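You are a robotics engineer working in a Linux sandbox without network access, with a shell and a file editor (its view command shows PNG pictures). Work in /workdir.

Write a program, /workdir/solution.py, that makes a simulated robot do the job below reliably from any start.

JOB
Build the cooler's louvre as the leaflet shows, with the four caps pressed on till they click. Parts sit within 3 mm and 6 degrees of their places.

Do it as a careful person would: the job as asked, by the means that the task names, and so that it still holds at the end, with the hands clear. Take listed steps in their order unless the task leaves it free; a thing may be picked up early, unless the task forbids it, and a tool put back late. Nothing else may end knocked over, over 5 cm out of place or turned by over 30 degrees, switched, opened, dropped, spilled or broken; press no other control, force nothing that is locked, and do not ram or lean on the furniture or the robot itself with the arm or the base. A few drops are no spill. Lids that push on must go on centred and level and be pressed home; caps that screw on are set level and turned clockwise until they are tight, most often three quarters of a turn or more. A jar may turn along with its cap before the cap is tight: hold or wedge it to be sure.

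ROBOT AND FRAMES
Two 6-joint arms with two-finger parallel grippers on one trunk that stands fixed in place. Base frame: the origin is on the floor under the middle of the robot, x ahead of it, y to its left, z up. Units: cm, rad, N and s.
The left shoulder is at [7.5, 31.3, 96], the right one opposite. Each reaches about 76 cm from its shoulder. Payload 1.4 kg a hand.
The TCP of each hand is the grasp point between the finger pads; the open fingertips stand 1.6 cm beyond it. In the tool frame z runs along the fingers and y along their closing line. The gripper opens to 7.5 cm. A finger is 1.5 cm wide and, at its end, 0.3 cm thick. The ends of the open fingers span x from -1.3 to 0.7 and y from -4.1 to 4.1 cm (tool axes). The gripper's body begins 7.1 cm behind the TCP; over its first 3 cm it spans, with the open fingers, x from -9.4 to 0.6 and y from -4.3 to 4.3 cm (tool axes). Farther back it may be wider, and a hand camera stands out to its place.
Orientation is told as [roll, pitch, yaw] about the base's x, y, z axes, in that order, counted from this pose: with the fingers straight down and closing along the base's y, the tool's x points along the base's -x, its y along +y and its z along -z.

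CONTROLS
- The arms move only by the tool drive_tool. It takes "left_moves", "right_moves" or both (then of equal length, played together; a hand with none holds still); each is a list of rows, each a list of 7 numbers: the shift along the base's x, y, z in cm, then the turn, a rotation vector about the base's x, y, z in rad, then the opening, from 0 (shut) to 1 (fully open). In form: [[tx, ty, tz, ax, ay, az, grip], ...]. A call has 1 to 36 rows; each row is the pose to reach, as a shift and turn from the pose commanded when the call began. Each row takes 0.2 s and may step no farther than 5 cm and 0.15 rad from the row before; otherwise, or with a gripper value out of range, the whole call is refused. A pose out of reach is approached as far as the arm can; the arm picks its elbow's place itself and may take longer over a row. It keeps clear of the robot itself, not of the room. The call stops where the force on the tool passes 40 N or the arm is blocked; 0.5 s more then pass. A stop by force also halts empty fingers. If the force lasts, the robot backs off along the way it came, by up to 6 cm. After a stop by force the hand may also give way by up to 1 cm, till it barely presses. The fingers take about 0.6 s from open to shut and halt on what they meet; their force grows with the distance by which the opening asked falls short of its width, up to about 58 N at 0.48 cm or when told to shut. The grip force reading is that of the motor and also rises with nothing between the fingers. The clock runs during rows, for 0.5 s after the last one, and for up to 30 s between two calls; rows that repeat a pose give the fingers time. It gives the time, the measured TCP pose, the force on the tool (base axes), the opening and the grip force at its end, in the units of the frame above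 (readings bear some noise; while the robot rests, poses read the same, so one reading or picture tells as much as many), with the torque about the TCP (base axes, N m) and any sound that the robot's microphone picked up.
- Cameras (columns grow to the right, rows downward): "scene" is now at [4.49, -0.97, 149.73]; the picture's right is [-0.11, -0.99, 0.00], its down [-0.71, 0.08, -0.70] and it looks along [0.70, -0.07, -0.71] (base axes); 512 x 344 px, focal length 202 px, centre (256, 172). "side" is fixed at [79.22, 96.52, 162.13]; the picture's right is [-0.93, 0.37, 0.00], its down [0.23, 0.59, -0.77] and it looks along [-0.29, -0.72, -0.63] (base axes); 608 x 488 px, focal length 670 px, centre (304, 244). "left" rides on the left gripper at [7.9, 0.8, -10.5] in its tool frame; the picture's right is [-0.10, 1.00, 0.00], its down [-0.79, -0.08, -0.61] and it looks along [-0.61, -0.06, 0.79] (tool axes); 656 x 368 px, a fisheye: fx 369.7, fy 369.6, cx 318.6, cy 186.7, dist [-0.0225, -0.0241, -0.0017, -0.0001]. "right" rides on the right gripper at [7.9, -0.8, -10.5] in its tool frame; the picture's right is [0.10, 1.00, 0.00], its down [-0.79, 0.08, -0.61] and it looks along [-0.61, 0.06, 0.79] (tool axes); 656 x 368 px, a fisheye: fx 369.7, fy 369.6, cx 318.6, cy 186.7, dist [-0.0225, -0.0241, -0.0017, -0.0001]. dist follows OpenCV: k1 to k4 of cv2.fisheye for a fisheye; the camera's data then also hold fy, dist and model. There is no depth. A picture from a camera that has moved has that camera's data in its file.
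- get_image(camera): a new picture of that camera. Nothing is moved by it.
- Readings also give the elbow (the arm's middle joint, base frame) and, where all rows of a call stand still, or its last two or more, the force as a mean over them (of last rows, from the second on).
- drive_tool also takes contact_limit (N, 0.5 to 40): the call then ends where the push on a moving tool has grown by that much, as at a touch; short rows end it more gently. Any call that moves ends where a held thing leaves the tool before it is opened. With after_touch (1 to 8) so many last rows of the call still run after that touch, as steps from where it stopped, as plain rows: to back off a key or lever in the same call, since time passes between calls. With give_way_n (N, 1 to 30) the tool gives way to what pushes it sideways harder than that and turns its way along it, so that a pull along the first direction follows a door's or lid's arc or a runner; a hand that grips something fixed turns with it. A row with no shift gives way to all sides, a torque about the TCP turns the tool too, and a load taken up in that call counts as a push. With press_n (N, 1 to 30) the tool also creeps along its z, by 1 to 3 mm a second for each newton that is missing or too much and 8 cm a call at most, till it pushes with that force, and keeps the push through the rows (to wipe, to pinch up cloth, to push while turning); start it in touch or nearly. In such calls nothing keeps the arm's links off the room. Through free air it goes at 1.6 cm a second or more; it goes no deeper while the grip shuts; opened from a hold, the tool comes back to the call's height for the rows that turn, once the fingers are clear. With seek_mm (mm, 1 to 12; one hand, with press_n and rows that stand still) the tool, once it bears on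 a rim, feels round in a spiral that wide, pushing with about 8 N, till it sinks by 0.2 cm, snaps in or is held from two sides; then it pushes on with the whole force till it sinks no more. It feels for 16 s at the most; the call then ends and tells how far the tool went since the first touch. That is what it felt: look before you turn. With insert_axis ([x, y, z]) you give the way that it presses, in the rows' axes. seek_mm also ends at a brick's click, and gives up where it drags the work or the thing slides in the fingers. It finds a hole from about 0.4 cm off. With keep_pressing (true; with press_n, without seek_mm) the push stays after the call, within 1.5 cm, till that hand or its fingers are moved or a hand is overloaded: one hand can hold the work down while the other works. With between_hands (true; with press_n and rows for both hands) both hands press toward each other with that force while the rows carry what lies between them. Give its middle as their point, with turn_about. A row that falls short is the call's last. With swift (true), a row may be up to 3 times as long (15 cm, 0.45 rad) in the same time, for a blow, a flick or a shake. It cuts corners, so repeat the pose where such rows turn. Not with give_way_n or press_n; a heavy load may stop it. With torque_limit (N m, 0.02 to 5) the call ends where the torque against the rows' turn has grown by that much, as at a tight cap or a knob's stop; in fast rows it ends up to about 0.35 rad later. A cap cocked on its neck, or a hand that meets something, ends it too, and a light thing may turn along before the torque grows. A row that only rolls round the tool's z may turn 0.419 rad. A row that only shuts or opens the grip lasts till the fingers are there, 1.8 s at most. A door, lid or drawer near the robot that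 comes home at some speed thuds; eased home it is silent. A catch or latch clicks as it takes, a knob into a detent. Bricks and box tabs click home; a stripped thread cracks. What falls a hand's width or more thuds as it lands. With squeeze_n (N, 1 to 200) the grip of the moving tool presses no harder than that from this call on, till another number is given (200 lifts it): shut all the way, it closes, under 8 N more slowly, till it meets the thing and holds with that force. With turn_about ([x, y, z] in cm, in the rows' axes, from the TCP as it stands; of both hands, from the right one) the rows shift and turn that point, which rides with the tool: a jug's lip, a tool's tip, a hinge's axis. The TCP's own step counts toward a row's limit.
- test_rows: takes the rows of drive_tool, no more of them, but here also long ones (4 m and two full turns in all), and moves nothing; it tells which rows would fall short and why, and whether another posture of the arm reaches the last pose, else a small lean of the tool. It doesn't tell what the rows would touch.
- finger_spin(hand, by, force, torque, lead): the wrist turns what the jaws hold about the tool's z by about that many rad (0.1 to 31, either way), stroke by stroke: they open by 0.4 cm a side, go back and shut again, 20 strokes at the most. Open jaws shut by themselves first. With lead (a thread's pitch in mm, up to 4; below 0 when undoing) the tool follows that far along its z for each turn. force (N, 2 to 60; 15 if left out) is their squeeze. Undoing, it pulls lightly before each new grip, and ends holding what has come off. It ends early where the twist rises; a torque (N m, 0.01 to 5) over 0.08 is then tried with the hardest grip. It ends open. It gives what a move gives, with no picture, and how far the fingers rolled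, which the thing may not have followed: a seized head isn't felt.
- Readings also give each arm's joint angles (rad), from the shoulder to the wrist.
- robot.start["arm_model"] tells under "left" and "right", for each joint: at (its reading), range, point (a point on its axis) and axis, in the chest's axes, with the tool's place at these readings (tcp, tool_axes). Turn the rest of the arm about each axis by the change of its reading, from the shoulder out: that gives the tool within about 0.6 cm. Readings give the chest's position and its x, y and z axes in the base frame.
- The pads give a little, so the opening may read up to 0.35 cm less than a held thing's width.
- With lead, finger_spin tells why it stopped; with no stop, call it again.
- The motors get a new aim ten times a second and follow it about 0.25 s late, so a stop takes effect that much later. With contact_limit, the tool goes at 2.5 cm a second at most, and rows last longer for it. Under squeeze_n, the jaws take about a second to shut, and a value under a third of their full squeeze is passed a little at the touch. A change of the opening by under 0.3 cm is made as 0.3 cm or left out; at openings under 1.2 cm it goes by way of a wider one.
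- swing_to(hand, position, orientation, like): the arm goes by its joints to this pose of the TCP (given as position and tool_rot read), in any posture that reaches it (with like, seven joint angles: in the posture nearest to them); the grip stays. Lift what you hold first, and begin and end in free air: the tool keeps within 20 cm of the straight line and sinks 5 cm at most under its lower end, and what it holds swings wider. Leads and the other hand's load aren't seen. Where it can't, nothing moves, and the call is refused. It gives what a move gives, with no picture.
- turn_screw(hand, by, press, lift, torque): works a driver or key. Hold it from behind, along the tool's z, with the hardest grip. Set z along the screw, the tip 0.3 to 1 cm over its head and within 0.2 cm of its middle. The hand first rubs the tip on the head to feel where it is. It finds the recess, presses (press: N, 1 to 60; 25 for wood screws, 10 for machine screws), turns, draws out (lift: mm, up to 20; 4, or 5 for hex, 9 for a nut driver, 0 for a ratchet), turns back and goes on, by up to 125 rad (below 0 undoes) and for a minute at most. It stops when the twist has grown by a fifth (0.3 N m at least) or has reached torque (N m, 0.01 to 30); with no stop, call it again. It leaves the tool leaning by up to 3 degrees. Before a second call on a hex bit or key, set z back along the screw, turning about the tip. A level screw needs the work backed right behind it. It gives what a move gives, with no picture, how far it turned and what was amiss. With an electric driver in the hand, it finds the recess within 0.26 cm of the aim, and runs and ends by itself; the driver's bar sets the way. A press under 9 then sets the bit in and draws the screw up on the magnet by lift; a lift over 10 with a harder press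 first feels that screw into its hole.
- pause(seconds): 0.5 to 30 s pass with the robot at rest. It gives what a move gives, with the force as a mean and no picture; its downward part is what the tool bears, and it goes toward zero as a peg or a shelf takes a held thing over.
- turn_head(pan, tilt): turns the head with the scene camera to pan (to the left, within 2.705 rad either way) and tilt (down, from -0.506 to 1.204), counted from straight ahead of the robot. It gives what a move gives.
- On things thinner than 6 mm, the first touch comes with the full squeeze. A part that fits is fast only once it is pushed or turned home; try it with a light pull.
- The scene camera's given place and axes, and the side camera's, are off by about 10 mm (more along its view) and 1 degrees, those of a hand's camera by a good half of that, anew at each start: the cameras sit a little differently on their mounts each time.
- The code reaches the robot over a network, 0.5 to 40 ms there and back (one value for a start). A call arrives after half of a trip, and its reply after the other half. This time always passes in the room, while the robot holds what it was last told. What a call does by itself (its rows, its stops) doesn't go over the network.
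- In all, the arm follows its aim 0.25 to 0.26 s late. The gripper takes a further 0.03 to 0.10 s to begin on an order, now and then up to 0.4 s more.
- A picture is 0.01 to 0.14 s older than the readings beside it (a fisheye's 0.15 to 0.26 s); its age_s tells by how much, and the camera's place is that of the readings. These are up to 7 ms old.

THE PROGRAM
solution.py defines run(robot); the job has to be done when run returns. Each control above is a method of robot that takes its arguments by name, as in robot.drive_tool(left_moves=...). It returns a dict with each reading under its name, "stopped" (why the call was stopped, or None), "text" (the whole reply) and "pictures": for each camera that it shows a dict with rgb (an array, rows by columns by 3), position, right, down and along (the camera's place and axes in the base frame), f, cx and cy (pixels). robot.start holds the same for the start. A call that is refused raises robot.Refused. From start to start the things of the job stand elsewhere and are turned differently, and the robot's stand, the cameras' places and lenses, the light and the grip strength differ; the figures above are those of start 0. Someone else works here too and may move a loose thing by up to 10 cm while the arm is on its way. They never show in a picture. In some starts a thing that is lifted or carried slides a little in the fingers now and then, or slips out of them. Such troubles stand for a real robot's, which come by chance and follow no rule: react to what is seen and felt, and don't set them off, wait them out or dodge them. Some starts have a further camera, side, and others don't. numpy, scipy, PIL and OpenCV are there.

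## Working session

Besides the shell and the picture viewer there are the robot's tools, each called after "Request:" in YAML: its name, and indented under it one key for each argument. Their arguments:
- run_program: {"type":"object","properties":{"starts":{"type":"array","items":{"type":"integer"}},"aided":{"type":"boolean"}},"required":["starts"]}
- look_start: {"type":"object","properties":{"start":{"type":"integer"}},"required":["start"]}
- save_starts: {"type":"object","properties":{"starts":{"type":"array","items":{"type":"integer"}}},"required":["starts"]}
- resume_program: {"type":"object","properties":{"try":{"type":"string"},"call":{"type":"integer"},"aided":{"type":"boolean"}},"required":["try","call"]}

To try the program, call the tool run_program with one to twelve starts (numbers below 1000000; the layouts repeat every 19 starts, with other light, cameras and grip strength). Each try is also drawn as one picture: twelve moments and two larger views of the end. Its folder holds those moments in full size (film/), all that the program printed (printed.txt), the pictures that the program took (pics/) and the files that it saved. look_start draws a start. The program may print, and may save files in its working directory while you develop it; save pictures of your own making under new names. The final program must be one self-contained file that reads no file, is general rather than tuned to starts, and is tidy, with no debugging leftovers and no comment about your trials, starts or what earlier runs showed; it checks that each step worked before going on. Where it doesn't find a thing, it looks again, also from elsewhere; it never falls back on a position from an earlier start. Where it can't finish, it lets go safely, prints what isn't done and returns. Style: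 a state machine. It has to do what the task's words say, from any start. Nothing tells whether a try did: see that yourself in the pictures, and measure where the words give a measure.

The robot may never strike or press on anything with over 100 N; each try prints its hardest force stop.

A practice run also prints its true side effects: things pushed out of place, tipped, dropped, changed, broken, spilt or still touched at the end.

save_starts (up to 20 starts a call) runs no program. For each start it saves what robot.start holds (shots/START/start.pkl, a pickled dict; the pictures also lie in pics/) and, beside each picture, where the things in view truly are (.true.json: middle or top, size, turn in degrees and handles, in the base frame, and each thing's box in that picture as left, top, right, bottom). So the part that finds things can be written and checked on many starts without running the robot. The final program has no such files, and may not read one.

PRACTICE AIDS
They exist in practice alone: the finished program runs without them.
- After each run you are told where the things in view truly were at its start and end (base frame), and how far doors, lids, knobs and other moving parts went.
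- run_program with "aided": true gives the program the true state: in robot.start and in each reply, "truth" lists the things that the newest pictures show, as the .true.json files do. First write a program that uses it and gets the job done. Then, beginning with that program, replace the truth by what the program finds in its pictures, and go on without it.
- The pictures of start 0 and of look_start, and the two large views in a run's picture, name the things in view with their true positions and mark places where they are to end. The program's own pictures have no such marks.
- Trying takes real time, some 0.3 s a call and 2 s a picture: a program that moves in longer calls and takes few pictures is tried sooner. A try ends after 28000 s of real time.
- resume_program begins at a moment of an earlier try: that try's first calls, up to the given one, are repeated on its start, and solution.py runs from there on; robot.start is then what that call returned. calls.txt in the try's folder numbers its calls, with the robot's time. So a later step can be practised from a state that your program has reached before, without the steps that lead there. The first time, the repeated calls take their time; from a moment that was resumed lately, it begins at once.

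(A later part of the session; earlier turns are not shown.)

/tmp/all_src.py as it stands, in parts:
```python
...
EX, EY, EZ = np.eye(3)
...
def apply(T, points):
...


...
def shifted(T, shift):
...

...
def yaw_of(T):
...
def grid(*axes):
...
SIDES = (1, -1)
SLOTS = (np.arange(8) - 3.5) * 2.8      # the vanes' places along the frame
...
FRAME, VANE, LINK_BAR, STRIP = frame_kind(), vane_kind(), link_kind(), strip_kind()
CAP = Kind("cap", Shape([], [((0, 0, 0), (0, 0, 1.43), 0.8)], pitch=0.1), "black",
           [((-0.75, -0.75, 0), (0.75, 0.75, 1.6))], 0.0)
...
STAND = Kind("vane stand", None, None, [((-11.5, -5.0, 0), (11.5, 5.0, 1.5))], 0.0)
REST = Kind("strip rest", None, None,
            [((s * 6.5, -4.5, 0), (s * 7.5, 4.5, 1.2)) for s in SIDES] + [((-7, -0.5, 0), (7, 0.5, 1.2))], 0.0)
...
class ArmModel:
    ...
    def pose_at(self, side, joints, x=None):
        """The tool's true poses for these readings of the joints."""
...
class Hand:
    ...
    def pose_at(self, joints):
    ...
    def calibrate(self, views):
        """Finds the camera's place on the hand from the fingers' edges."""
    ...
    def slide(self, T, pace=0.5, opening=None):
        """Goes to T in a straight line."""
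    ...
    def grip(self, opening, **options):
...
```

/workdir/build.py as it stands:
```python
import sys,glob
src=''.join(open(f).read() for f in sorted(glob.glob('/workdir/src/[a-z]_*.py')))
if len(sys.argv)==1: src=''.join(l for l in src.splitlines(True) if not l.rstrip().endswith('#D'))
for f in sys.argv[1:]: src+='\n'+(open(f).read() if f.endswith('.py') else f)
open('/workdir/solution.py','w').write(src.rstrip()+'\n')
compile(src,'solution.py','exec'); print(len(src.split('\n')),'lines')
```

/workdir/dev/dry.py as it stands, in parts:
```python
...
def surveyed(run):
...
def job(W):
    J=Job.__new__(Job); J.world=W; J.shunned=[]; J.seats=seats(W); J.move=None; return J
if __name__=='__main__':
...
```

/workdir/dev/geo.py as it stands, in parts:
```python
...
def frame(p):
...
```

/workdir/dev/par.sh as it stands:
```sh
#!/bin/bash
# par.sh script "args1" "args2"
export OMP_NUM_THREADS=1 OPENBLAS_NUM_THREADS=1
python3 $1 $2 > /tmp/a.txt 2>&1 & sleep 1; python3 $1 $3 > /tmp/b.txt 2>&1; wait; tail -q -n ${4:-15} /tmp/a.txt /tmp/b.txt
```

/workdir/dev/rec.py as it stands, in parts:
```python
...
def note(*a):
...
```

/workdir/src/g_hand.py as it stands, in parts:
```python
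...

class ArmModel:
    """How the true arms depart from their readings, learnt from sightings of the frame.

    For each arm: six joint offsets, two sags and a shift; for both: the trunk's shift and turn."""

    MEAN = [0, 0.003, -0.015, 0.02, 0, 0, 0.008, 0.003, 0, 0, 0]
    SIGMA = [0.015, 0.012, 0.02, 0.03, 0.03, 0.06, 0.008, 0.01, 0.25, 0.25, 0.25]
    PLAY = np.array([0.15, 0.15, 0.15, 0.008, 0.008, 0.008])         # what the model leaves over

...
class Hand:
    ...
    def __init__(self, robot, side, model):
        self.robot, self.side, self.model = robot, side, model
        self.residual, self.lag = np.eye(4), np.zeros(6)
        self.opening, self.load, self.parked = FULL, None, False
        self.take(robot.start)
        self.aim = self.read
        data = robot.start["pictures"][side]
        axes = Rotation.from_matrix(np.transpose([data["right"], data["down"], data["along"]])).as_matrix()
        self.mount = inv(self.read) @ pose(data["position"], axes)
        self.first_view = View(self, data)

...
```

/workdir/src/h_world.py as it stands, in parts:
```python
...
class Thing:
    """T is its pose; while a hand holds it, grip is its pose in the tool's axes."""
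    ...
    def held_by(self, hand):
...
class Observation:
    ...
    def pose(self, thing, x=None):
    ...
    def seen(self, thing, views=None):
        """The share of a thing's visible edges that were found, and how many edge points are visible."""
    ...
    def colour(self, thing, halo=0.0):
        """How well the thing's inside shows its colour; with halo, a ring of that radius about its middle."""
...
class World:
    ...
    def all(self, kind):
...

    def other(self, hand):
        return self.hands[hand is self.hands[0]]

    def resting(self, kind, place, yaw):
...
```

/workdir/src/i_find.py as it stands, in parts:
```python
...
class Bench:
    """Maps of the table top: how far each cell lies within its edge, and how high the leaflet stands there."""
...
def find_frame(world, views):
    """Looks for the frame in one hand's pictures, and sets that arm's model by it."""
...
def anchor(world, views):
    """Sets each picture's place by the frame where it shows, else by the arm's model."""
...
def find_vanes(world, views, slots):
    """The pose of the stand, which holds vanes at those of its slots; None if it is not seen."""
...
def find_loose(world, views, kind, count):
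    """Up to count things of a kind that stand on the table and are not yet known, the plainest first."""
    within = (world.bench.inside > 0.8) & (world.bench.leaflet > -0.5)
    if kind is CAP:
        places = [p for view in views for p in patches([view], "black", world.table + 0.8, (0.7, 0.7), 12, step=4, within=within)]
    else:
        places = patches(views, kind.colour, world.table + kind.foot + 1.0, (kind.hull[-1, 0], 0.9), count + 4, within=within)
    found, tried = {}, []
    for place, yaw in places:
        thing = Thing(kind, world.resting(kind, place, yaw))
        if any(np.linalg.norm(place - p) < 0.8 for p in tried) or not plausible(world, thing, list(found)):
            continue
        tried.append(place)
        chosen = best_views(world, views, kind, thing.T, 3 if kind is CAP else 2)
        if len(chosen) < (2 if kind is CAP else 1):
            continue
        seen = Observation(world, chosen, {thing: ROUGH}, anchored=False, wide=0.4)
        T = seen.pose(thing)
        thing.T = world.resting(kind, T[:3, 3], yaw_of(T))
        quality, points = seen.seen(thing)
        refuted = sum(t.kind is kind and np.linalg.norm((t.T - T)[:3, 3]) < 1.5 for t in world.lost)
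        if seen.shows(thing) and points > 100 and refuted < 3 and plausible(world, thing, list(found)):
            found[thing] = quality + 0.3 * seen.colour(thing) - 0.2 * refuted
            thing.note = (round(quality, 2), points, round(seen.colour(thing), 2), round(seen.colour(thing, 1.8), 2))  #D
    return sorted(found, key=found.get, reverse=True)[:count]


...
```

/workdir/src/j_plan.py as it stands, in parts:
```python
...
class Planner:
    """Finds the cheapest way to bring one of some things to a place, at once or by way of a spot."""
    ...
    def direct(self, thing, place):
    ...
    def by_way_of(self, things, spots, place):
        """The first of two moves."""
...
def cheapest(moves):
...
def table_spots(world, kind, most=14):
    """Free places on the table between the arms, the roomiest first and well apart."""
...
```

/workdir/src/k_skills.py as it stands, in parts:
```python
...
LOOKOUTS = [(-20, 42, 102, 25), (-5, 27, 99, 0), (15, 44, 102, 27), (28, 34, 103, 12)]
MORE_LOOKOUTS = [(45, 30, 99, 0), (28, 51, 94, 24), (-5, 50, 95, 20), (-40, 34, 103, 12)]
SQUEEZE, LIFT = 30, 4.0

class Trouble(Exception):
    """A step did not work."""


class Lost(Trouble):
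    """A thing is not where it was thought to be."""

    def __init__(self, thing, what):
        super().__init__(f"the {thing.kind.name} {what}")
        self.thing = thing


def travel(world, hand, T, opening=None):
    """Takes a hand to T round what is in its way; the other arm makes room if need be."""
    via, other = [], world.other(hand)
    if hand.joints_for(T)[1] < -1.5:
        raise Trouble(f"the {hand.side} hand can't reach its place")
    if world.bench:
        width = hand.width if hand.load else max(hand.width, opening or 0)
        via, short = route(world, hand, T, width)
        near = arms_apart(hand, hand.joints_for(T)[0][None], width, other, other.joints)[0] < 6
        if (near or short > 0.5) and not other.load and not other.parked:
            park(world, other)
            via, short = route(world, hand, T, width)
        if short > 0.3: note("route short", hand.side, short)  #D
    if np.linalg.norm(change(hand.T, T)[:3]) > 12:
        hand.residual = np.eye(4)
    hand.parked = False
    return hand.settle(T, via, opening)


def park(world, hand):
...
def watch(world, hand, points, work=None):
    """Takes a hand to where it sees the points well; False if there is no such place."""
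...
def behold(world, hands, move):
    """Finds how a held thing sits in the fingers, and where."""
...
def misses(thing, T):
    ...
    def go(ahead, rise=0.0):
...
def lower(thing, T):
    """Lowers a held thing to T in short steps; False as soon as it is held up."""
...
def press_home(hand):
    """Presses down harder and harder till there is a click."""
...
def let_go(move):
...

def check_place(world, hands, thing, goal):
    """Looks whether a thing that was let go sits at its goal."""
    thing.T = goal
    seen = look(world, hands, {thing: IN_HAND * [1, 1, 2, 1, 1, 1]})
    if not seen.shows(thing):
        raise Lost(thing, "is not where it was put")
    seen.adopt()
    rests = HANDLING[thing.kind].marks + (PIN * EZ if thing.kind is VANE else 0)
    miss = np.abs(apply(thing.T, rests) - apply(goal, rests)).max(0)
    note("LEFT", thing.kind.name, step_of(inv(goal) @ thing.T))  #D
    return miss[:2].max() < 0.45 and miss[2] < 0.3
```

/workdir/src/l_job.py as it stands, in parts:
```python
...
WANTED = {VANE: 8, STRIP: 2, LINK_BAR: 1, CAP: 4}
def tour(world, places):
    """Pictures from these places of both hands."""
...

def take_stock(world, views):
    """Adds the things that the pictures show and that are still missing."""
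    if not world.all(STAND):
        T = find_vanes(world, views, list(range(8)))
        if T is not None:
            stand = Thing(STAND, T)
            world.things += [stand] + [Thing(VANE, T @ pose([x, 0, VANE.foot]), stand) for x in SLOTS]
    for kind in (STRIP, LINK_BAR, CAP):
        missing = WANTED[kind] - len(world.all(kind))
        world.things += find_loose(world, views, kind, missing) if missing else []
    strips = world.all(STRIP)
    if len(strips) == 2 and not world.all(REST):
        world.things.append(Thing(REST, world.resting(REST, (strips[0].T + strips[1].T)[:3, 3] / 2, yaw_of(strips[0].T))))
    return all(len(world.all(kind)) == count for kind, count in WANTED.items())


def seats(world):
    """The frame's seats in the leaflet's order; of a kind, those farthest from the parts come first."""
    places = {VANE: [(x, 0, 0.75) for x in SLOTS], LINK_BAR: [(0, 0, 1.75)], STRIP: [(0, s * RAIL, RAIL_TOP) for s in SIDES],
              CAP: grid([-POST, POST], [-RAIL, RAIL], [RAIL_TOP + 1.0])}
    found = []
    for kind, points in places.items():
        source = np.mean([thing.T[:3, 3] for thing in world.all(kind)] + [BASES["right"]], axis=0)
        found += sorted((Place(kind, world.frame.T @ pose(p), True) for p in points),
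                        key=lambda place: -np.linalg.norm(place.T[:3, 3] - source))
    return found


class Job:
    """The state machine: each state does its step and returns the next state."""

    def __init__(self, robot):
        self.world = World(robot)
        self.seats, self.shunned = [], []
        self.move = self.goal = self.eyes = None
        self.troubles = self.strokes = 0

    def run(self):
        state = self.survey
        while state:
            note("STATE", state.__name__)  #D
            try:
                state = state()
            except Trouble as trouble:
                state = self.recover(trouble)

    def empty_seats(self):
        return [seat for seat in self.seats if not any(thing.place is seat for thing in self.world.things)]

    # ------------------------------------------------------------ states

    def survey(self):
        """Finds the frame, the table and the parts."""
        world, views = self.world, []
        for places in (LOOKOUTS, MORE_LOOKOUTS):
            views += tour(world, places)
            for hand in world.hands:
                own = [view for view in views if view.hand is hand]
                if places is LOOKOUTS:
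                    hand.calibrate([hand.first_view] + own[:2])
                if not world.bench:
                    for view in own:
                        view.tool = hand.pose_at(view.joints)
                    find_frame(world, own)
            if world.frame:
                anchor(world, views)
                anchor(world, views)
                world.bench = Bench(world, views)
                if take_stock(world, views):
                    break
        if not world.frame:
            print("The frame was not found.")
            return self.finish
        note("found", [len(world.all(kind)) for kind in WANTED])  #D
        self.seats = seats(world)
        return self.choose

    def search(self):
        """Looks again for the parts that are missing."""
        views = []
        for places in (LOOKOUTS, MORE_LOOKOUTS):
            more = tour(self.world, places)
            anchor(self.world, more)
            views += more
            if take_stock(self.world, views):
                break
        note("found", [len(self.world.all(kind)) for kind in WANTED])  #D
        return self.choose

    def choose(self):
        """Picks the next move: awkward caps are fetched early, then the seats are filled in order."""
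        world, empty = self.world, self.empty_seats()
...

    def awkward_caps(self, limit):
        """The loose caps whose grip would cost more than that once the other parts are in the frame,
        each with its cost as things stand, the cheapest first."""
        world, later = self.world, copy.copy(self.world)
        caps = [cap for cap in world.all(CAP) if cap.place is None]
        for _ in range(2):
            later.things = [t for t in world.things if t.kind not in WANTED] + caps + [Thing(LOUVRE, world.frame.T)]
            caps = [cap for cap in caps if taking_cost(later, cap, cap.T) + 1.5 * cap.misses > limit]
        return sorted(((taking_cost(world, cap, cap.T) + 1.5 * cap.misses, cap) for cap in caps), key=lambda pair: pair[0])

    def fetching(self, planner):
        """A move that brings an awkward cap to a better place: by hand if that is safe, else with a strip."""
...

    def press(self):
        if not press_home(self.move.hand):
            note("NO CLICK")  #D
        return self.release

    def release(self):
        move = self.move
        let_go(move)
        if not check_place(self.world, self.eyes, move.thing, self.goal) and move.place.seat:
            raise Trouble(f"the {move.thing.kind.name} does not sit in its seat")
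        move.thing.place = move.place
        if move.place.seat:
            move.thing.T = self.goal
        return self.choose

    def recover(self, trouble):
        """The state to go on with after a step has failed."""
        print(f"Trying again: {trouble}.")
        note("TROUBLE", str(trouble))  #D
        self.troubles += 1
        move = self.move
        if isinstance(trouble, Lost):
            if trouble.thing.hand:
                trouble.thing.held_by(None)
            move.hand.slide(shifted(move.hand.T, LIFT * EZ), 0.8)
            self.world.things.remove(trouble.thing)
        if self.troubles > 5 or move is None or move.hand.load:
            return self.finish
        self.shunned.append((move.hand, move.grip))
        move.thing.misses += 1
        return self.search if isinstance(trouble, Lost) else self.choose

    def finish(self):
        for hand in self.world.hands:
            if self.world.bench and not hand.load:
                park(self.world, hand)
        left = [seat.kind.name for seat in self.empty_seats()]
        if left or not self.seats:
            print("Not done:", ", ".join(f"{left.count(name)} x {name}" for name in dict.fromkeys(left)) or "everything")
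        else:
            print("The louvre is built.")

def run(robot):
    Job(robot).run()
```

```bash
cd /workdir/dev; cat > e1.py <<'EOF'
from sub import *
cut('src/l_job.py','def take_stock','def seats','''def peer(world):
    """Pictures of the table just behind the frame, which its far rail hides from the other places."""
    views = []
    for hand in world.hands:
        for side in SIDES:
            points = apply(world.frame.T, grid(side * np.linspace(1, 13, 5), [0], [0.6])) + 11.3 * world.bench.away
            if watch(world, hand, points):
                views.append(hand.view())
        park(world, hand)
    return views


def rounds(world):
    """Pictures of the table, from more and more places."""
    yield tour(world, LOOKOUTS)
    if world.bench:
        yield peer(world)
    yield tour(world, MORE_LOOKOUTS)


def missing(world, kind):
    return WANTED[kind] - len(world.all(kind))


def take_stock(world, views):
    """Adds the things that the pictures show and that are still missing; True if none is missing then."""
    if not world.all(STAND):
        T = find_vanes(world, views, list(range(8)))
        if T is not None:
            stand = Thing(STAND, T)
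            world.things += [stand] + [Thing(VANE, T @ pose([x, 0, VANE.foot]), stand) for x in SLOTS]
    for kind in (STRIP, LINK_BAR, CAP):
        if missing(world, kind):
            world.things += find_loose(world, views, kind, missing(world, kind))
    strips = world.all(STRIP)
    if len(strips) == 2 and not world.all(REST):
        world.things.append(Thing(REST, world.resting(REST, (strips[0].T + strips[1].T)[:3, 3] / 2, yaw_of(strips[0].T))))
    note("found", [len(world.all(kind)) for kind in WANTED], *[f"{c.T[:2, 3]}{getattr(c, 'note', '')}" for c in world.all(CAP)])  #D
    return not any(missing(world, kind) for kind in WANTED)


''')
cut('src/l_job.py','class Job','    def empty_seats','''class Job:
    """The state machine: each state does its step and returns the next state."""

    def __init__(self, robot):
        self.robot, self.world = robot, World(robot)
        self.seats, self.shunned = [], []
        self.move = self.goal = self.eyes = None
        self.troubles = self.strokes = self.searches = 0

    def run(self):
        state = self.survey
        while state:
            note("STATE", state.__name__)  #D
            try:
                state = state()
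            except (Trouble, self.robot.Refused, np.linalg.LinAlgError) as trouble:
                note("TROUBLE", str(trouble))  #D
                state = self.recover(trouble) if state != self.finish else self.report

''')
cut('src/l_job.py','    def survey(self)','    def awkward_caps','''    def survey(self):
        """Finds the frame, the table and the parts."""
        world, views = self.world, []
        for more in rounds(world):
            for hand in world.hands * (not world.bench):
                own = [view for view in more if view.hand is hand]
                if not views:
                    hand.calibrate([hand.first_view] + own[:2])
                for view in own:
                    view.tool = hand.pose_at(view.joints)
                find_frame(world, own)
            views += more
            if world.frame:
                anchor(world, more if world.bench else views + views)
                world.bench = Bench(world, views)
                if take_stock(world, views):
                    break
        if not world.frame:
            print("The frame was not found.")
            return self.report
        self.seats = seats(world)
        return self.choose

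    def search(self):
        """Looks again for the parts that are missing."""
        views = []
        self.searches += 1
        for more in rounds(self.world):
            anchor(self.world, more)
            views += more
            if take_stock(self.world, views):
                break
        return self.choose

    def choose(self):
        """Picks the next move: awkward caps are fetched early, then the seats are filled in order."""
        world, empty, self.move = self.world, self.empty_seats(), None
        if not empty or self.troubles > PATIENCE:
            return self.finish
        planner, seat = Planner(world, self.shunned), empty[0]
        if self.searches < len(world.lost):
            return self.search
        self.move = self.fetching(planner) if seat.kind is not CAP else None
        if not self.move:
            filled = self.seats[:self.seats.index(seat)]
            things = [thing for thing in world.all(seat.kind) if thing.place not in filled]
            if seat.kind is CAP:
                things = [thing for thing in things if thing.place not in self.seats]
            self.move = cheapest(planner.direct(thing, seat) for thing in things)
            if things and (not self.move or self.move.cost > 7):
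                spots = [s for s in empty[1:] if s.kind is VANE] if seat.kind is VANE else table_spots(world, seat.kind)
                self.move = cheapest([self.move, planner.by_way_of(things, spots, seat)])
        if self.move:
            m = self.move; note("MOVE", m.thing.kind.name, m.hand.side, m.cost, "lean", m.grip.lean, "tilt", np.degrees(np.arcsin(-m.grip.T[2, 0])), m.thing.T[:2, 3], m.place.T[:2, 3], m.place.seat)  #D
            return self.take
        if missing(world, seat.kind) and self.searches < len(world.lost) + 2:
            return self.search
        print(f"No {seat.kind.name} that a hand can bring to its seat was found.")
        return self.finish

''')
cut('src/l_job.py','    def press(self)','def run(robot)','''    def press(self):
        if not press_home(self.move.hand):
            note("NO CLICK")  #D
            behold(self.world, self.eyes, self.move)
            if misses(self.move.thing, self.goal)[0, 2] > 0.15:
                raise Trouble("the cap did not click home")
        return self.release

    def release(self):
        move = self.move
        let_go(move)
        if not check_place(self.world, self.eyes, move.thing, self.goal) and move.place.seat:
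            raise Trouble(f"the {move.thing.kind.name} does not sit in its seat")
        move.thing.place = move.place
        if move.place.seat:
            move.thing.T = self.goal
        return self.choose

    def recover(self, trouble):
        """The state to go on with after a step has failed."""
        print(f"A step failed: {trouble}.")
        self.troubles += 1
        move = self.move
        if isinstance(trouble, Lost):
            self.world.forget(trouble.thing)
        if not move:
            return self.choose if self.seats else self.finish
        if not isinstance(trouble, Lost):
            self.shunned.append((move.hand, move.grip))
            move.thing.misses += 1
        if move.hand.load and move.place is move.origin:
            return self.set_down
        return self.back_off

    def back_off(self):
        """Draws the hand up; what it still holds goes back to where it was taken."""
        move = self.move
        move.hand.slide(shifted(move.hand.T, LIFT * EZ), 0.8)
        move.place, move.sweeps = move.origin, False
        return self.carry if move.hand.load else self.choose

    def set_down(self):
        """Lets go of a thing that can't be put back, on whatever lies under it."""
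        move, self.move = self.move, None
        put_down(self.world, move)
        self.world.forget(move.thing)
        return self.choose

    def finish(self):
        for hand in self.world.hands * bool(self.world.bench):
            park(self.world, hand)
        return self.report

    def report(self):
        left = [seat.kind.name for seat in self.empty_seats()]
        if left or not self.seats:
            print("Not done:", ", ".join(f"{left.count(name)} x {name}" for name in dict.fromkeys(left)) or "everything")
        else:
            print("The louvre is built.")


''')
sub('src/h_world.py','''    def other(self, hand):''','''    def forget(self, thing):
        """Strikes out a thing that is not where it was thought to be."""
        thing.held_by(None)
        self.things.remove(thing)
        self.lost.append(thing)

    def other(self, hand):''')
sub('src/k_skills.py','''def check_place(''','''def put_down(world, move):
    """Lowers a held thing straight down till something bears it, and lets go."""
    thing = move.thing
    lower(thing, shifted(thing.T, (world.table - apply(thing.T, thing.kind.hull)[:, 2].min()) * EZ))
    let_go(move)


def check_place(''')
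EOF
python3 e1.py; cat core.py | head -20; sed -i 's/J.move=None; return J/J.move=None; J.troubles=J.strokes=J.searches=0; return J/' dry.py; cd ..; python3 build.py dev/rec.py
```

```text
import glob,sys
_src=''.join(open(f).read() for f in sorted(glob.glob('/workdir/src/[a-z]_*.py')))
open('/tmp/all_src.py','w').write(_src)
exec(compile(_src,'/tmp/all_src.py','exec'))
from data import *
from mont import tile
np.set_printoptions(precision=3,suppress=True,linewidth=200)
def campose(p): 
    R=np.array([p['right'],p['down'],p['along']]).T
    u,s,vt=np.linalg.svd(R)
    return pose(p['position'],u@vt)
def toolpose(r,side): return pose(r[side+'_position'],Rotation.from_euler('xyz',r[side+'_tool_rot']).as_matrix()@DOWN)
def draw(pic,sets,s=2,gamma=0.6,box=None):
    im=cv2.resize((255*(pic.rgb[...,::-1]/255)**gamma).astype(np.uint8),None,fx=s,fy=s,interpolation=cv2.INTER_CUBIC)
    cols=[(0,255,0),(0,0,255),(0,255,255),(255,0,255),(255,255,0),(255,128,0)]
    for k,uv in enumerate(sets):
        for u in uv:
            x,y=np.round((u+0.5)*s-0.5).astype(int)
            if 0<=x<im.shape[1] and 0<=y<im.shape[0]: im[y:y+(s>2)+1,x:x+(s>2)+1]=cols[k%6]
    im=im[::-1,::-1].copy()
2254 lines
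```

```bash
cd /workdir/dev; cat > e1.py <<'EOF'
from sub import *
sub('src/l_job.py','''CAP: 4}
''','''CAP: 4}
PATIENCE = 15                           # failed steps after which the job is given up
''')
sub('src/l_job.py','''        if not move:
            return self.choose if self.seats else self.finish
''','''        if not move or self.troubles > 2 * PATIENCE:
            return self.choose
''')
sub('src/g_hand.py','''                self.aim = self.read
                return False
''','''                self.aim = self.read
                if self.load and "left the tool" in str(self.reply["stopped"]):
                    raise Lost(self.load, "slipped out of the fingers")
                return False
''')
cut('src/k_skills.py','class Trouble','def travel','')
sub('src/g_hand.py','''class ArmModel:''','''class Trouble(Exception):
    """A step did not work."""


class Lost(Trouble):
    """A thing is not where it was thought to be."""

    def __init__(self, thing, what):
        super().__init__(f"the {thing.kind.name} {what}")
        self.thing = thing


class ArmModel:''')
EOF
python3 e1.py; cat > t31.py <<'EOF'
from dry import *
import core
core.note=lambda *a: print(*a) if a[0]=='found' else None
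np.set_printoptions(precision=1)
for r in sys.argv[1:]:
    print(r,'L',int(r.split('start')[1])%19,end=' ')
    try: surveyed(r)
    except Exception as e: print('ERR',repr(e))
EOF
./par.sh t31.py "020_start76 020_start78 020_start79 020_start81 020_start85 020_start88 020_start89 020_start94" "021_start77 021_start82 021_start83 021_start86 021_start87 019_start80 019_start93" 20
```

```text
020_start76 L 0 found [8, 2, 1, 4] [ 70.2 -19.9](np.float64(0.91), np.int64(254), np.float64(0.89), np.float64(0.0)) [ 75.1 -31. ](np.float64(0.92), np.int64(253), np.float64(0.81), np.float64(0.0)) [ 66.5 -18.4](np.float64(0.87), np.int64(253), np.float64(0.96), np.float64(0.0)) [ 46.7 -14.3](np.float64(0.75), np.int64(252), np.float64(0.89), np.float64(0.0))
020_start78 L 2 found [8, 2, 1, 4] [ 76.5 -24.4](np.float64(0.94), np.int64(249), np.float64(0.94), np.float64(0.0)) [ 71.7 -20. ](np.float64(0.9), np.int64(247), np.float64(0.93), np.float64(0.0)) [ 54.4 -22.7](np.float64(0.77), np.int64(186), np.float64(0.96), np.float64(0.0)) [ 51.7 -32.4](np.float64(0.84), np.int64(167), np.float64(0.72), np.float64(0.0))
020_start79 L 3 found [8, 2, 1, 4] [ 39.8 -13.4](np.float64(0.92), np.int64(206), np.float64(0.99), np.float64(0.0)) [ 63.5 -39.4](np.float64(0.93), np.int64(243), np.float64(0.85), np.float64(0.0)) [ 35.8 -43.8](np.float64(0.89), np.int64(172), np.float64(0.88), np.float64(0.0)) [ 45.3 -36.7](np.float64(0.87), np.int64(178), np.float64(0.88), np.float64(0.0))
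020_start81 L 5 found [8, 2, 0, 4] [ 73.8 -24.9](np.float64(0.93), np.int64(238), np.float64(0.95), np.float64(0.0)) [ 58.9 -47.5](np.float64(0.86), np.int64(254), np.float64(0.86), np.float64(0.0)) [ 38.6 -26.1](np.float64(0.77), np.int64(161), np.float64(0.84), np.float64(0.0)) [ 51.8 -40. ](np.float64(0.8), np.int64(257), np.float64(0.73), np.float64(0.0))
ERR KeyError('right_position')
020_start85 L 9 found [8, 2, 1, 4] [ 69.5 -21.2](np.float64(0.94), np.int64(247), np.float64(0.9), np.float64(0.0)) [ 45.6 -37.2](np.float64(0.93), np.int64(169), np.float64(0.83), np.float64(0.0)) [ 71.4 -35.7](np.float64(0.93), np.int64(249), np.float64(0.78), np.float64(0.0)) [43.3  7.3](np.float64(0.84), np.int64(269), np.float64(0.99), np.float64(0.0))
020_start88 L 12 found [8, 2, 1, 4] [ 71.7 -17.3](np.float64(0.94), np.int64(263), np.float64(0.99), np.float64(0.0)) [ 67.8 -12.7](np.float64(0.93), np.int64(213), np.float64(0.98), np.float64(0.01)) [ 51.  -18.7](np.float64(0.92), np.int64(253), np.float64(0.99), np.float64(0.0)) [ 65.  -49.4](np.float64(0.87), np.int64(253), np.float64(0.85), np.float64(0.0))
020_start89 L 13 found [8, 2, 1, 4] [70.9  4.2](np.float64(0.91), np.int64(242), np.float64(0.87), np.float64(0.0)) [38.3  0.2](np.float64(0.88), np.int64(262), np.float64(0.96), np.float64(0.0)) [38.7 -8. ](np.float64(0.87), np.int64(253), np.float64(0.94), np.float64(0.0)) [ 61.3 -42.1](np.float64(0.87), np.int64(247), np.float64(0.77), np.float64(0.0))
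020_start94 L 18 found [8, 2, 1, 4] [ 63.1 -33. ](np.float64(0.96), np.int64(257), np.float64(0.96), np.float64(0.0)) [ 65.8 -38.2](np.float64(0.96), np.int64(256), np.float64(0.96), np.float64(0.0)) [69.1 -5.8](np.float64(0.9), np.int64(107), np.float64(0.93), np.float64(0.0)) [ 47.7 -63.3](np.float64(0.91), np.int64(249), np.float64(0.79), np.float64(0.0))
021_start77 L 1 found [8, 2, 1, 4] [ 72.4 -28.3](np.float64(0.94), np.int64(247), np.float64(0.98), np.float64(0.0)) [76.3 -9.7](np.float64(0.93), np.int64(248), np.float64(0.95), np.float64(0.0)) [ 39.5 -19.9](np.float64(0.88), np.int64(172), np.float64(0.93), np.float64(0.0)) [65.9  2.5](np.float64(0.8), np.int64(142), np.float64(0.95), np.float64(0.0))
021_start82 L 6 found [8, 2, 1, 4] [ 77.7 -21.6](np.float64(0.94), np.int64(253), np.float64(0.91), np.float64(0.0)) [ 79.4 -32.7](np.float64(0.95), np.int64(232), np.float64(0.87), np.float64(0.0)) [ 68.9 -52.4](np.float64(0.91), np.int64(249), np.float64(0.94), np.float64(0.0)) [ 46.  -23.6](np.float64(0.91), np.int64(257), np.float64(0.86), np.float64(0.0))
021_start83 L 7 found [8, 2, 1, 3] [ 65.3 -36. ](np.float64(0.96), np.int64(247), np.float64(0.93), np.float64(0.0)) [ 74.4 -44.4](np.float64(0.95), np.int64(244), np.float64(0.88), np.float64(0.0)) [ 56.9 -52. ](np.float64(0.89), np.int64(240), np.float64(0.7), np.float64(0.0))
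ERR KeyError('right_position')
021_start86 L 10 found [8, 2, 1, 4] [ 53.9 -36.7](np.float64(0.94), np.int64(265), np.float64(0.96), np.float64(0.0)) [72.2 -4.6](np.float64(0.95), np.int64(236), np.float64(0.93), np.float64(0.0)) [ 37.1 -27.9](np.float64(0.91), np.int64(163), np.float64(0.99), np.float64(0.0)) [ 42.5 -50.8](np.float64(0.85), np.int64(174), np.float64(0.92), np.float64(0.0))
021_start87 L 11 found [8, 2, 1, 4] [ 60.2 -15.9](np.float64(0.95), np.int64(257), np.float64(0.98), np.float64(0.0)) [ 66.5 -31.7](np.float64(0.94), np.int64(241), np.float64(0.95), np.float64(0.0)) [70.5 -6. ](np.float64(0.92), np.int64(251), np.float64(0.96), np.float64(0.0)) [41.4  4.2](np.float64(0.91), np.int64(261), np.float64(0.99), np.float64(0.0))
019_start80 L 4 found [8, 2, 1, 4] [35.6 -9.5](np.float64(0.9), np.int64(229), np.float64(0.95), np.float64(0.0)) [ 58.8 -33. ](np.float64(0.88), np.int64(253), np.float64(0.85), np.float64(0.0)) [65.4 -2.7](np.float64(0.84), np.int64(231), np.float64(0.95), np.float64(0.0)) [ 52.3 -15. ](np.float64(0.83), np.int64(230), np.float64(0.96), np.float64(0.0))
019_start93 L 17 found [8, 2, 1, 4] [ 72.1 -14.2](np.float64(0.95), np.int64(244), np.float64(0.99), np.float64(0.04)) [ 76.3 -13.7](np.float64(0.92), np.int64(257), np.float64(0.98), np.float64(0.06)) [72.6 -4.1](np.float64(0.88), np.int64(236), np.float64(0.97), np.float64(0.0)) [ 48.7 -19.8](np.float64(0.88), np.int64(258), np.float64(0.98), np.float64(0.0))
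```

```bash
cd /workdir/dev; cat > e1.py <<'EOF'
from sub import *
cut('src/i_find.py','            thing.note = (','    return sorted(found','''            thing.note = f"q{quality:.2f}/{points} c{seen.colour(thing):.2f}"  #D
''')
EOF
python3 e1.py; cd ..; python3 build.py dev/rec.py
```

```text
2257 lines
```

Request:
run_program:
  starts: [95,96,97,99,100,101,102]

```text
start 95: the program ran to its end; ended at 1449 s after 675 calls; force stops 0; side effects: none; picture: runs/022_start95/film.png
truly, at the start (base frame, cm): vane middle [46.5, 36.9, 76.0], turned -62.0 degrees; vane middle [47.8, 34.4, 76.0], turned -62.0 degrees; vane middle [49.1, 31.9, 76.0], turned -62.0 degrees; vane middle [50.4, 29.5, 76.0], turned -62.0 degrees; vane middle [51.7, 27.0, 76.0], turned -62.0 degrees; vane middle [53.0, 24.5, 76.0], turned -62.0 degrees; vane middle [54.3, 22.0, 76.0], turned -62.0 degrees; vane middle [55.6, 19.6, 76.0], turned -62.0 degrees; link bar middle [40.4, -37.5, 75.8], turned 104.0 degrees; keeper strip middle [53.1, -31.7, 75.4], turned -98.0 degrees; keeper strip middle [58.5, -32.5, 75.4], turned -98.0 degrees; press cap middle [72.0, -31.8, 74.5], turned -5.0 degrees; press cap middle [44.6, -13.7, 74.5], turned -159.0 degrees; press cap middle [67.7, -20.5, 74.5], turned 95.0 degrees; press cap middle [64.1, -18.9, 74.5], turned 177.0 degrees; strip rest middle [55.8, -32.1, 74.3], turned -98.0 degrees
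truly, at the end (base frame, cm): vane middle [55.8, -11.9, 76.8], turned -92.0 degrees; vane middle [55.9, -9.1, 76.8], turned -92.0 degrees; vane middle [56.0, -6.3, 76.8], turned -92.0 degrees; vane middle [56.1, -3.5, 76.8], turned -92.0 degrees; vane middle [56.2, -0.7, 76.8], turned -92.0 degrees; vane middle [56.3, 2.1, 76.8], turned -92.0 degrees; vane middle [56.4, 4.9, 76.8], turned -92.0 degrees; vane middle [56.5, 7.7, 76.8], turned -92.0 degrees; link bar middle [56.2, -2.1, 78.2], turned 88.0 degrees; keeper strip middle [63.7, -2.4, 78.8], turned -92.0 degrees; keeper strip middle [48.7, -1.9, 78.8], turned -92.0 degrees; press cap middle [63.3, -14.6, 80.1], turned 4.0 degrees; press cap middle [64.2, 9.8, 80.1], turned -168.0 degrees; press cap middle [49.2, 10.3, 80.1], turned 130.0 degrees; press cap middle [48.3, -14.1, 80.1], turned 120.0 degrees; vane stand middle [50.6, 28.8, 74.4], turned -62.0 degrees
The louvre is built.

start 96: the program ran to its end; ended at 1466 s after 718 calls; force stops 0; side effects: none; picture: runs/022_start96/film.png
truly, at the start (base frame, cm): vane middle [45.8, 55.8, 76.9], turned -88.0 degrees; vane middle [45.9, 53.0, 76.9], turned -88.0 degrees; vane middle [46.0, 50.2, 76.9], turned -88.0 degrees; vane middle [46.1, 47.4, 76.9], turned -88.0 degrees; vane middle [46.2, 44.6, 76.9], turned -88.0 degrees; vane middle [46.3, 41.9, 76.9], turned -88.0 degrees; vane middle [46.4, 39.1, 76.9], turned -88.0 degrees; vane middle [46.5, 36.3, 76.9], turned -88.0 degrees; link bar middle [44.0, -16.2, 76.7], turned -107.0 degrees; keeper strip middle [56.6, -23.9, 76.3], turned -76.0 degrees; keeper strip middle [61.9, -22.6, 76.3], turned -76.0 degrees; press cap middle [37.3, -19.5, 75.4], turned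 -93.0 degrees; press cap middle [74.3, -11.1, 75.4], turned -155.0 degrees; press cap middle [69.4, -29.4, 75.4], turned -170.0 degrees; vane stand middle [46.1, 46.0, 75.4], turned -88.0 degrees; strip rest middle [59.3, -23.2, 75.2], turned -76.0 degrees
truly, at the end (base frame, cm): vane middle [51.7, 18.4, 77.7], turned -85.0 degrees; vane middle [52.0, 15.6, 77.7], turned -85.0 degrees; vane middle [52.2, 12.9, 77.7], turned -85.0 degrees; vane middle [52.4, 10.1, 77.7], turned -85.0 degrees; vane middle [51.5, 21.2, 77.7], turned -85.0 degrees; vane middle [52.7, 7.3, 77.7], turned -85.0 degrees; vane middle [52.9, 4.5, 77.7], turned -85.0 degrees; vane middle [53.2, 1.7, 77.7], turned -85.0 degrees; link bar middle [52.4, 11.4, 79.1], turned -85.0 degrees; keeper strip middle [59.8, 12.1, 79.7], turned 95.0 degrees; keeper strip middle [44.9, 10.8, 79.7], turned -86.0 degrees; press cap middle [43.9, 23.0, 81.0], turned -136.0 degrees; press cap middle [60.8, -0.1, 81.0], turned -142.0 degrees; press cap middle [45.9, -1.3, 81.0], turned 92.0 degrees; vane stand middle [46.2, 44.4, 75.4], turned -87.0 degrees; strip rest middle [59.2, -23.2, 75.2], turned -76.0 degrees
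A step failed: the fingers missed the cap.
A step failed: the fingers can't get at the vane.
The louvre is built.

start 97: the program ran to its end; ended at 1093 s after 533 calls; force stops 0; side effects: none; picture: runs/022_start97/film.png
truly, at the start (base frame, cm): vane middle [55.1, 33.2, 75.7], turned -82.0 degrees; vane middle [55.5, 30.4, 75.7], turned -82.0 degrees; vane middle [55.9, 27.7, 75.7], turned -82.0 degrees; vane middle [56.3, 24.9, 75.7], turned -82.0 degrees; vane middle [56.7, 22.1, 75.7], turned -82.0 degrees; vane middle [57.1, 19.3, 75.7], turned -82.0 degrees; vane middle [57.5, 16.6, 75.7], turned -82.0 degrees; vane middle [57.9, 13.8, 75.7], turned -82.0 degrees; link bar middle [44.1, -29.8, 75.5], turned -96.0 degrees; keeper strip middle [54.7, -40.9, 75.1], turned -90.0 degrees; keeper strip middle [60.1, -40.9, 75.1], turned -90.0 degrees; press cap middle [74.1, -23.7, 74.2], turned -151.0 degrees; press cap middle [49.4, -31.0, 74.2], turned -56.0 degrees; strip rest middle [57.4, -40.9, 74.0], turned -90.0 degrees
truly, at the end (base frame, cm): vane middle [56.0, -12.5, 76.5], turned -95.0 degrees; vane middle [56.2, -9.7, 76.5], turned -95.0 degrees; vane middle [56.5, -7.0, 76.5], turned -95.0 degrees; vane middle [56.7, -4.2, 76.5], turned -95.0 degrees; vane middle [56.9, -1.4, 76.5], turned -94.0 degrees; vane middle [57.2, 1.4, 76.5], turned -94.0 degrees; vane middle [57.4, 4.2, 76.5], turned -95.0 degrees; vane middle [55.8, -15.3, 76.5], turned -95.0 degrees; link bar middle [56.6, -5.5, 77.9], turned -95.0 degrees; keeper strip middle [64.0, -6.1, 78.5], turned -95.0 degrees; keeper strip middle [49.0, -4.9, 78.5], turned -95.0 degrees; press cap middle [65.0, 6.0, 79.8], turned -86.0 degrees; press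 cap middle [48.1, -17.1, 79.8], turned -67.0 degrees; press cap middle [50.1, 7.2, 79.8], turned -16.0 degrees; press cap middle [63.0, -18.3, 79.8], turned 22.0 degrees; strip rest middle [57.4, -40.9, 74.0], turned -90.0 degrees
The louvre is built.

start 99: the program ran to its end; ended at 888 s after 451 calls; force stops 0; side effects: none; picture: runs/022_start99/film.png
truly, at the start (base frame, cm): vane middle [54.0, 42.9, 76.4], turned -96.0 degrees; vane middle [53.7, 40.1, 76.4], turned -96.0 degrees; vane middle [53.4, 37.3, 76.4], turned -96.0 degrees; vane middle [53.1, 34.5, 76.4], turned -96.0 degrees; vane middle [52.8, 31.8, 76.4], turned -96.0 degrees; vane middle [52.5, 29.0, 76.4], turned -96.0 degrees; vane middle [52.2, 26.2, 76.4], turned -96.0 degrees; vane middle [51.9, 23.4, 76.4], turned -96.0 degrees; link bar middle [38.7, -22.0, 76.2], turned 67.0 degrees; keeper strip middle [47.8, -30.6, 75.8], turned -86.0 degrees; keeper strip middle [53.2, -30.1, 75.8], turned -86.0 degrees; press cap middle [54.7, -13.1, 74.9], turned 155.0 degrees; press cap middle [37.7, -8.9, 74.9], turned 115.0 degrees; press cap middle [62.6, -30.5, 74.9], turned 71.0 degrees; strip rest middle [50.5, -30.4, 74.7], turned -86.0 degrees; vane stand middle [53.0, 33.1, 74.9], turned -96.0 degrees
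truly, at the end (base frame, cm): vane middle [54.1, 13.7, 77.2], turned -93.0 degrees; vane middle [53.9, 10.9, 77.2], turned -92.0 degrees; vane middle [53.8, 8.1, 77.2], turned -93.0 degrees; vane middle [53.7, 5.3, 77.2], turned -93.0 degrees; vane middle [53.6, 2.5, 77.2], turned -93.0 degrees; vane middle [53.4, -0.3, 77.2], turned -93.0 degrees; vane middle [53.3, -3.1, 77.2], turned -93.0 degrees; vane middle [53.2, -5.9, 77.2], turned -93.0 degrees; link bar middle [53.6, 3.9, 78.6], turned 87.0 degrees; keeper strip middle [61.1, 3.6, 79.2], turned -92.0 degrees; keeper strip middle [46.1, 4.1, 79.2], turned 88.0 degrees; press cap middle [46.7, 16.4, 80.5], turned 160.0 degrees; press cap middle [45.6, -8.0, 80.5], turned 103.0 degrees; press cap middle [61.6, 15.7, 80.5], turned 158.0 degrees; press cap middle [60.5, -8.7, 80.5], turned 84.0 degrees; strip rest middle [50.5, -30.3, 74.7], turned -86.0 degrees
The louvre is built.

start 100: the program ran to its end; ended at 1467 s after 842 calls; force stops 0; side effects: none; picture: runs/022_start100/film.png
truly, at the start (base frame, cm): vane middle [27.6, 31.3, 75.4], turned -47.0 degrees; vane middle [29.5, 29.2, 75.4], turned -47.0 degrees; vane middle [31.5, 27.2, 75.4], turned -47.0 degrees; vane middle [33.4, 25.2, 75.4], turned -47.0 degrees; vane middle [35.3, 23.1, 75.4], turned -47.0 degrees; vane middle [37.2, 21.1, 75.4], turned -47.0 degrees; vane middle [39.2, 19.1, 75.4], turned -47.0 degrees; vane middle [41.1, 17.0, 75.4], turned -47.0 degrees; link bar middle [58.7, -39.9, 75.2], turned -47.0 degrees; keeper strip middle [64.9, -30.6, 74.8], turned -47.0 degrees; keeper strip middle [68.8, -27.0, 74.8], turned -47.0 degrees; press cap middle [60.2, -47.8, 73.9], turned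 130.0 degrees; press cap middle [53.2, -40.4, 73.9], turned 78.0 degrees; press cap middle [39.9, -27.1, 73.9], turned -2.0 degrees; vane stand middle [34.4, 24.2, 73.8], turned -47.0 degrees; louvre frame middle [46.1, -6.2, 76.7], turned -51.0 degrees
truly, at the end (base frame, cm): vane middle [29.4, 29.8, 75.4], turned -49.0 degrees; vane middle [41.6, -0.7, 76.2], turned -51.0 degrees; vane middle [43.3, -2.9, 76.2], turned -51.0 degrees; vane middle [45.1, -5.1, 76.2], turned -51.0 degrees; vane middle [46.8, -7.4, 76.2], turned -51.0 degrees; vane middle [48.7, -9.4, 76.2], turned -51.0 degrees; vane middle [50.5, -11.6, 76.2], turned -51.0 degrees; vane middle [52.2, -13.7, 76.2], turned -51.0 degrees; link bar middle [58.7, -39.9, 75.2], turned -47.0 degrees; keeper strip middle [64.9, -30.6, 74.8], turned -47.0 degrees; keeper strip middle [68.8, -27.0, 74.8], turned -47.0 degrees; press cap middle [74.8, -25.1, 73.9], turned -94.0 degrees; press cap middle [53.2, -40.4, 73.9], turned 78.0 degrees; press cap middle [39.9, -27.1, 73.9], turned -2.0 degrees; vane stand middle [35.8, 22.5, 73.8], turned -49.0 degrees; louvre leaflet middle [64.7, 23.0, 86.4], turned -48.0 degrees
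A step failed: the fingers can't get at the vane.
A step failed: the fingers can't get at the vane.
A step failed: the fingers can't get at the vane.
A step failed: the fingers can't get at the vane.
A step failed: the fingers can't get at the vane.
A step failed: the fingers can't get at the vane.
A step failed: the vane is not where it was.
No vane that a hand can bring to its seat was found.
Not done: 1 x vane, 1 x link bar, 2 x keeper strip, 4 x cap

start 101: the program ran to its end; ended at 1302 s after 646 calls; force stops 0; side effects: none; picture: runs/022_start101/film.png
truly, at the start (base frame, cm): vane middle [54.4, 38.4, 76.0], turned -89.0 degrees; vane middle [54.5, 35.6, 76.0], turned -89.0 degrees; vane middle [54.5, 32.8, 76.0], turned -89.0 degrees; vane middle [54.6, 30.0, 76.0], turned -89.0 degrees; vane middle [54.6, 27.2, 76.0], turned -89.0 degrees; vane middle [54.7, 24.4, 76.0], turned -89.0 degrees; vane middle [54.7, 21.6, 76.0], turned -89.0 degrees; vane middle [54.8, 18.8, 76.0], turned -89.0 degrees; link bar middle [43.3, -45.7, 75.8], turned -96.0 degrees; keeper strip middle [56.5, -38.1, 75.4], turned -74.0 degrees; keeper strip middle [61.7, -36.6, 75.4], turned -74.0 degrees; press cap middle [78.2, -32.8, 74.5], turned -69.0 degrees; press cap middle [45.0, -24.0, 74.5], turned 11.0 degrees; press cap middle [68.2, -52.6, 74.5], turned 122.0 degrees; strip rest middle [59.1, -37.4, 74.3], turned -74.0 degrees; vane stand middle [54.6, 28.6, 74.5], turned -89.0 degrees
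truly, at the end (base frame, cm): vane middle [55.8, -2.2, 76.8], turned -87.0 degrees; vane middle [56.1, -7.8, 76.8], turned -87.0 degrees; vane middle [56.3, -13.5, 76.8], turned -87.0 degrees; vane middle [56.2, -10.6, 76.8], turned -87.0 degrees; vane middle [55.9, -5.0, 76.8], turned -87.0 degrees; vane middle [55.7, 0.6, 76.8], turned -87.0 degrees; vane middle [55.5, 3.4, 76.8], turned -87.0 degrees; vane middle [55.4, 6.2, 76.8], turned -87.0 degrees; link bar middle [55.8, -3.6, 78.2], turned -87.0 degrees; keeper strip middle [63.3, -3.2, 78.8], turned -87.0 degrees; keeper strip middle [48.4, -4.0, 78.8], turned 93.0 degrees; press cap middle [64.0, -15.4, 80.1], turned 136.0 degrees; press cap middle [47.8, 8.2, 80.1], turned -5.0 degrees; press cap middle [62.8, 9.0, 80.1], turned 48.0 degrees; press cap middle [49.1, -16.2, 80.1], turned 154.0 degrees; vane stand middle [54.6, 28.5, 74.5], turned -88.0 degrees
The louvre is built.

start 102: the program ran to its end; ended at 1506 s after 690 calls; force stops 0; side effects: none; picture: runs/022_start102/film.png
truly, at the start (base frame, cm): vane middle [56.8, 39.5, 77.3], turned -98.0 degrees; vane middle [56.4, 36.7, 77.3], turned -98.0 degrees; vane middle [56.0, 34.0, 77.3], turned -98.0 degrees; vane middle [55.6, 31.2, 77.3], turned -98.0 degrees; vane middle [55.2, 28.4, 77.3], turned -98.0 degrees; vane middle [54.8, 25.6, 77.3], turned -98.0 degrees; vane middle [54.4, 22.9, 77.3], turned -98.0 degrees; vane middle [54.0, 20.1, 77.3], turned -98.0 degrees; link bar middle [41.2, -32.6, 77.1], turned -97.0 degrees; keeper strip middle [49.8, -36.6, 76.7], turned -71.0 degrees; keeper strip middle [54.9, -34.8, 76.7], turned -71.0 degrees; press cap middle [68.9, -35.5, 75.8], turned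 -121.0 degrees; press cap middle [61.3, -51.8, 75.8], turned 52.0 degrees; press cap middle [78.4, -43.4, 75.8], turned -166.0 degrees; strip rest middle [52.3, -35.7, 75.6], turned -71.0 degrees; vane stand middle [55.4, 29.8, 75.7], turned -98.0 degrees
truly, at the end (base frame, cm): vane middle [57.7, 7.0, 78.0], turned -92.0 degrees; vane middle [57.6, 4.2, 78.0], turned -91.0 degrees; vane middle [57.5, 1.4, 78.0], turned -92.0 degrees; vane middle [57.4, -1.4, 78.0], turned -92.0 degrees; vane middle [57.3, -4.2, 78.0], turned -92.0 degrees; vane middle [57.1, -9.8, 78.0], turned -92.0 degrees; vane middle [57.0, -12.6, 78.0], turned -92.0 degrees; vane middle [57.2, -7.0, 78.0], turned -92.0 degrees; link bar middle [57.3, -2.8, 79.4], turned -92.0 degrees; keeper strip middle [64.9, -3.0, 80.1], turned -91.0 degrees; keeper strip middle [49.9, -2.5, 80.1], turned 89.0 degrees; press cap middle [50.2, 9.6, 81.4], turned -71.0 degrees; press cap middle [65.2, 9.2, 81.4], turned 148.0 degrees; press cap middle [64.5, -15.2, 81.4], turned -130.0 degrees; strip rest middle [52.3, -35.7, 75.6], turned -71.0 degrees; vane stand middle [55.4, 29.9, 75.7], turned -97.0 degrees
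No cap that a hand can bring to its seat was found.
Not done: 1 x cap
```

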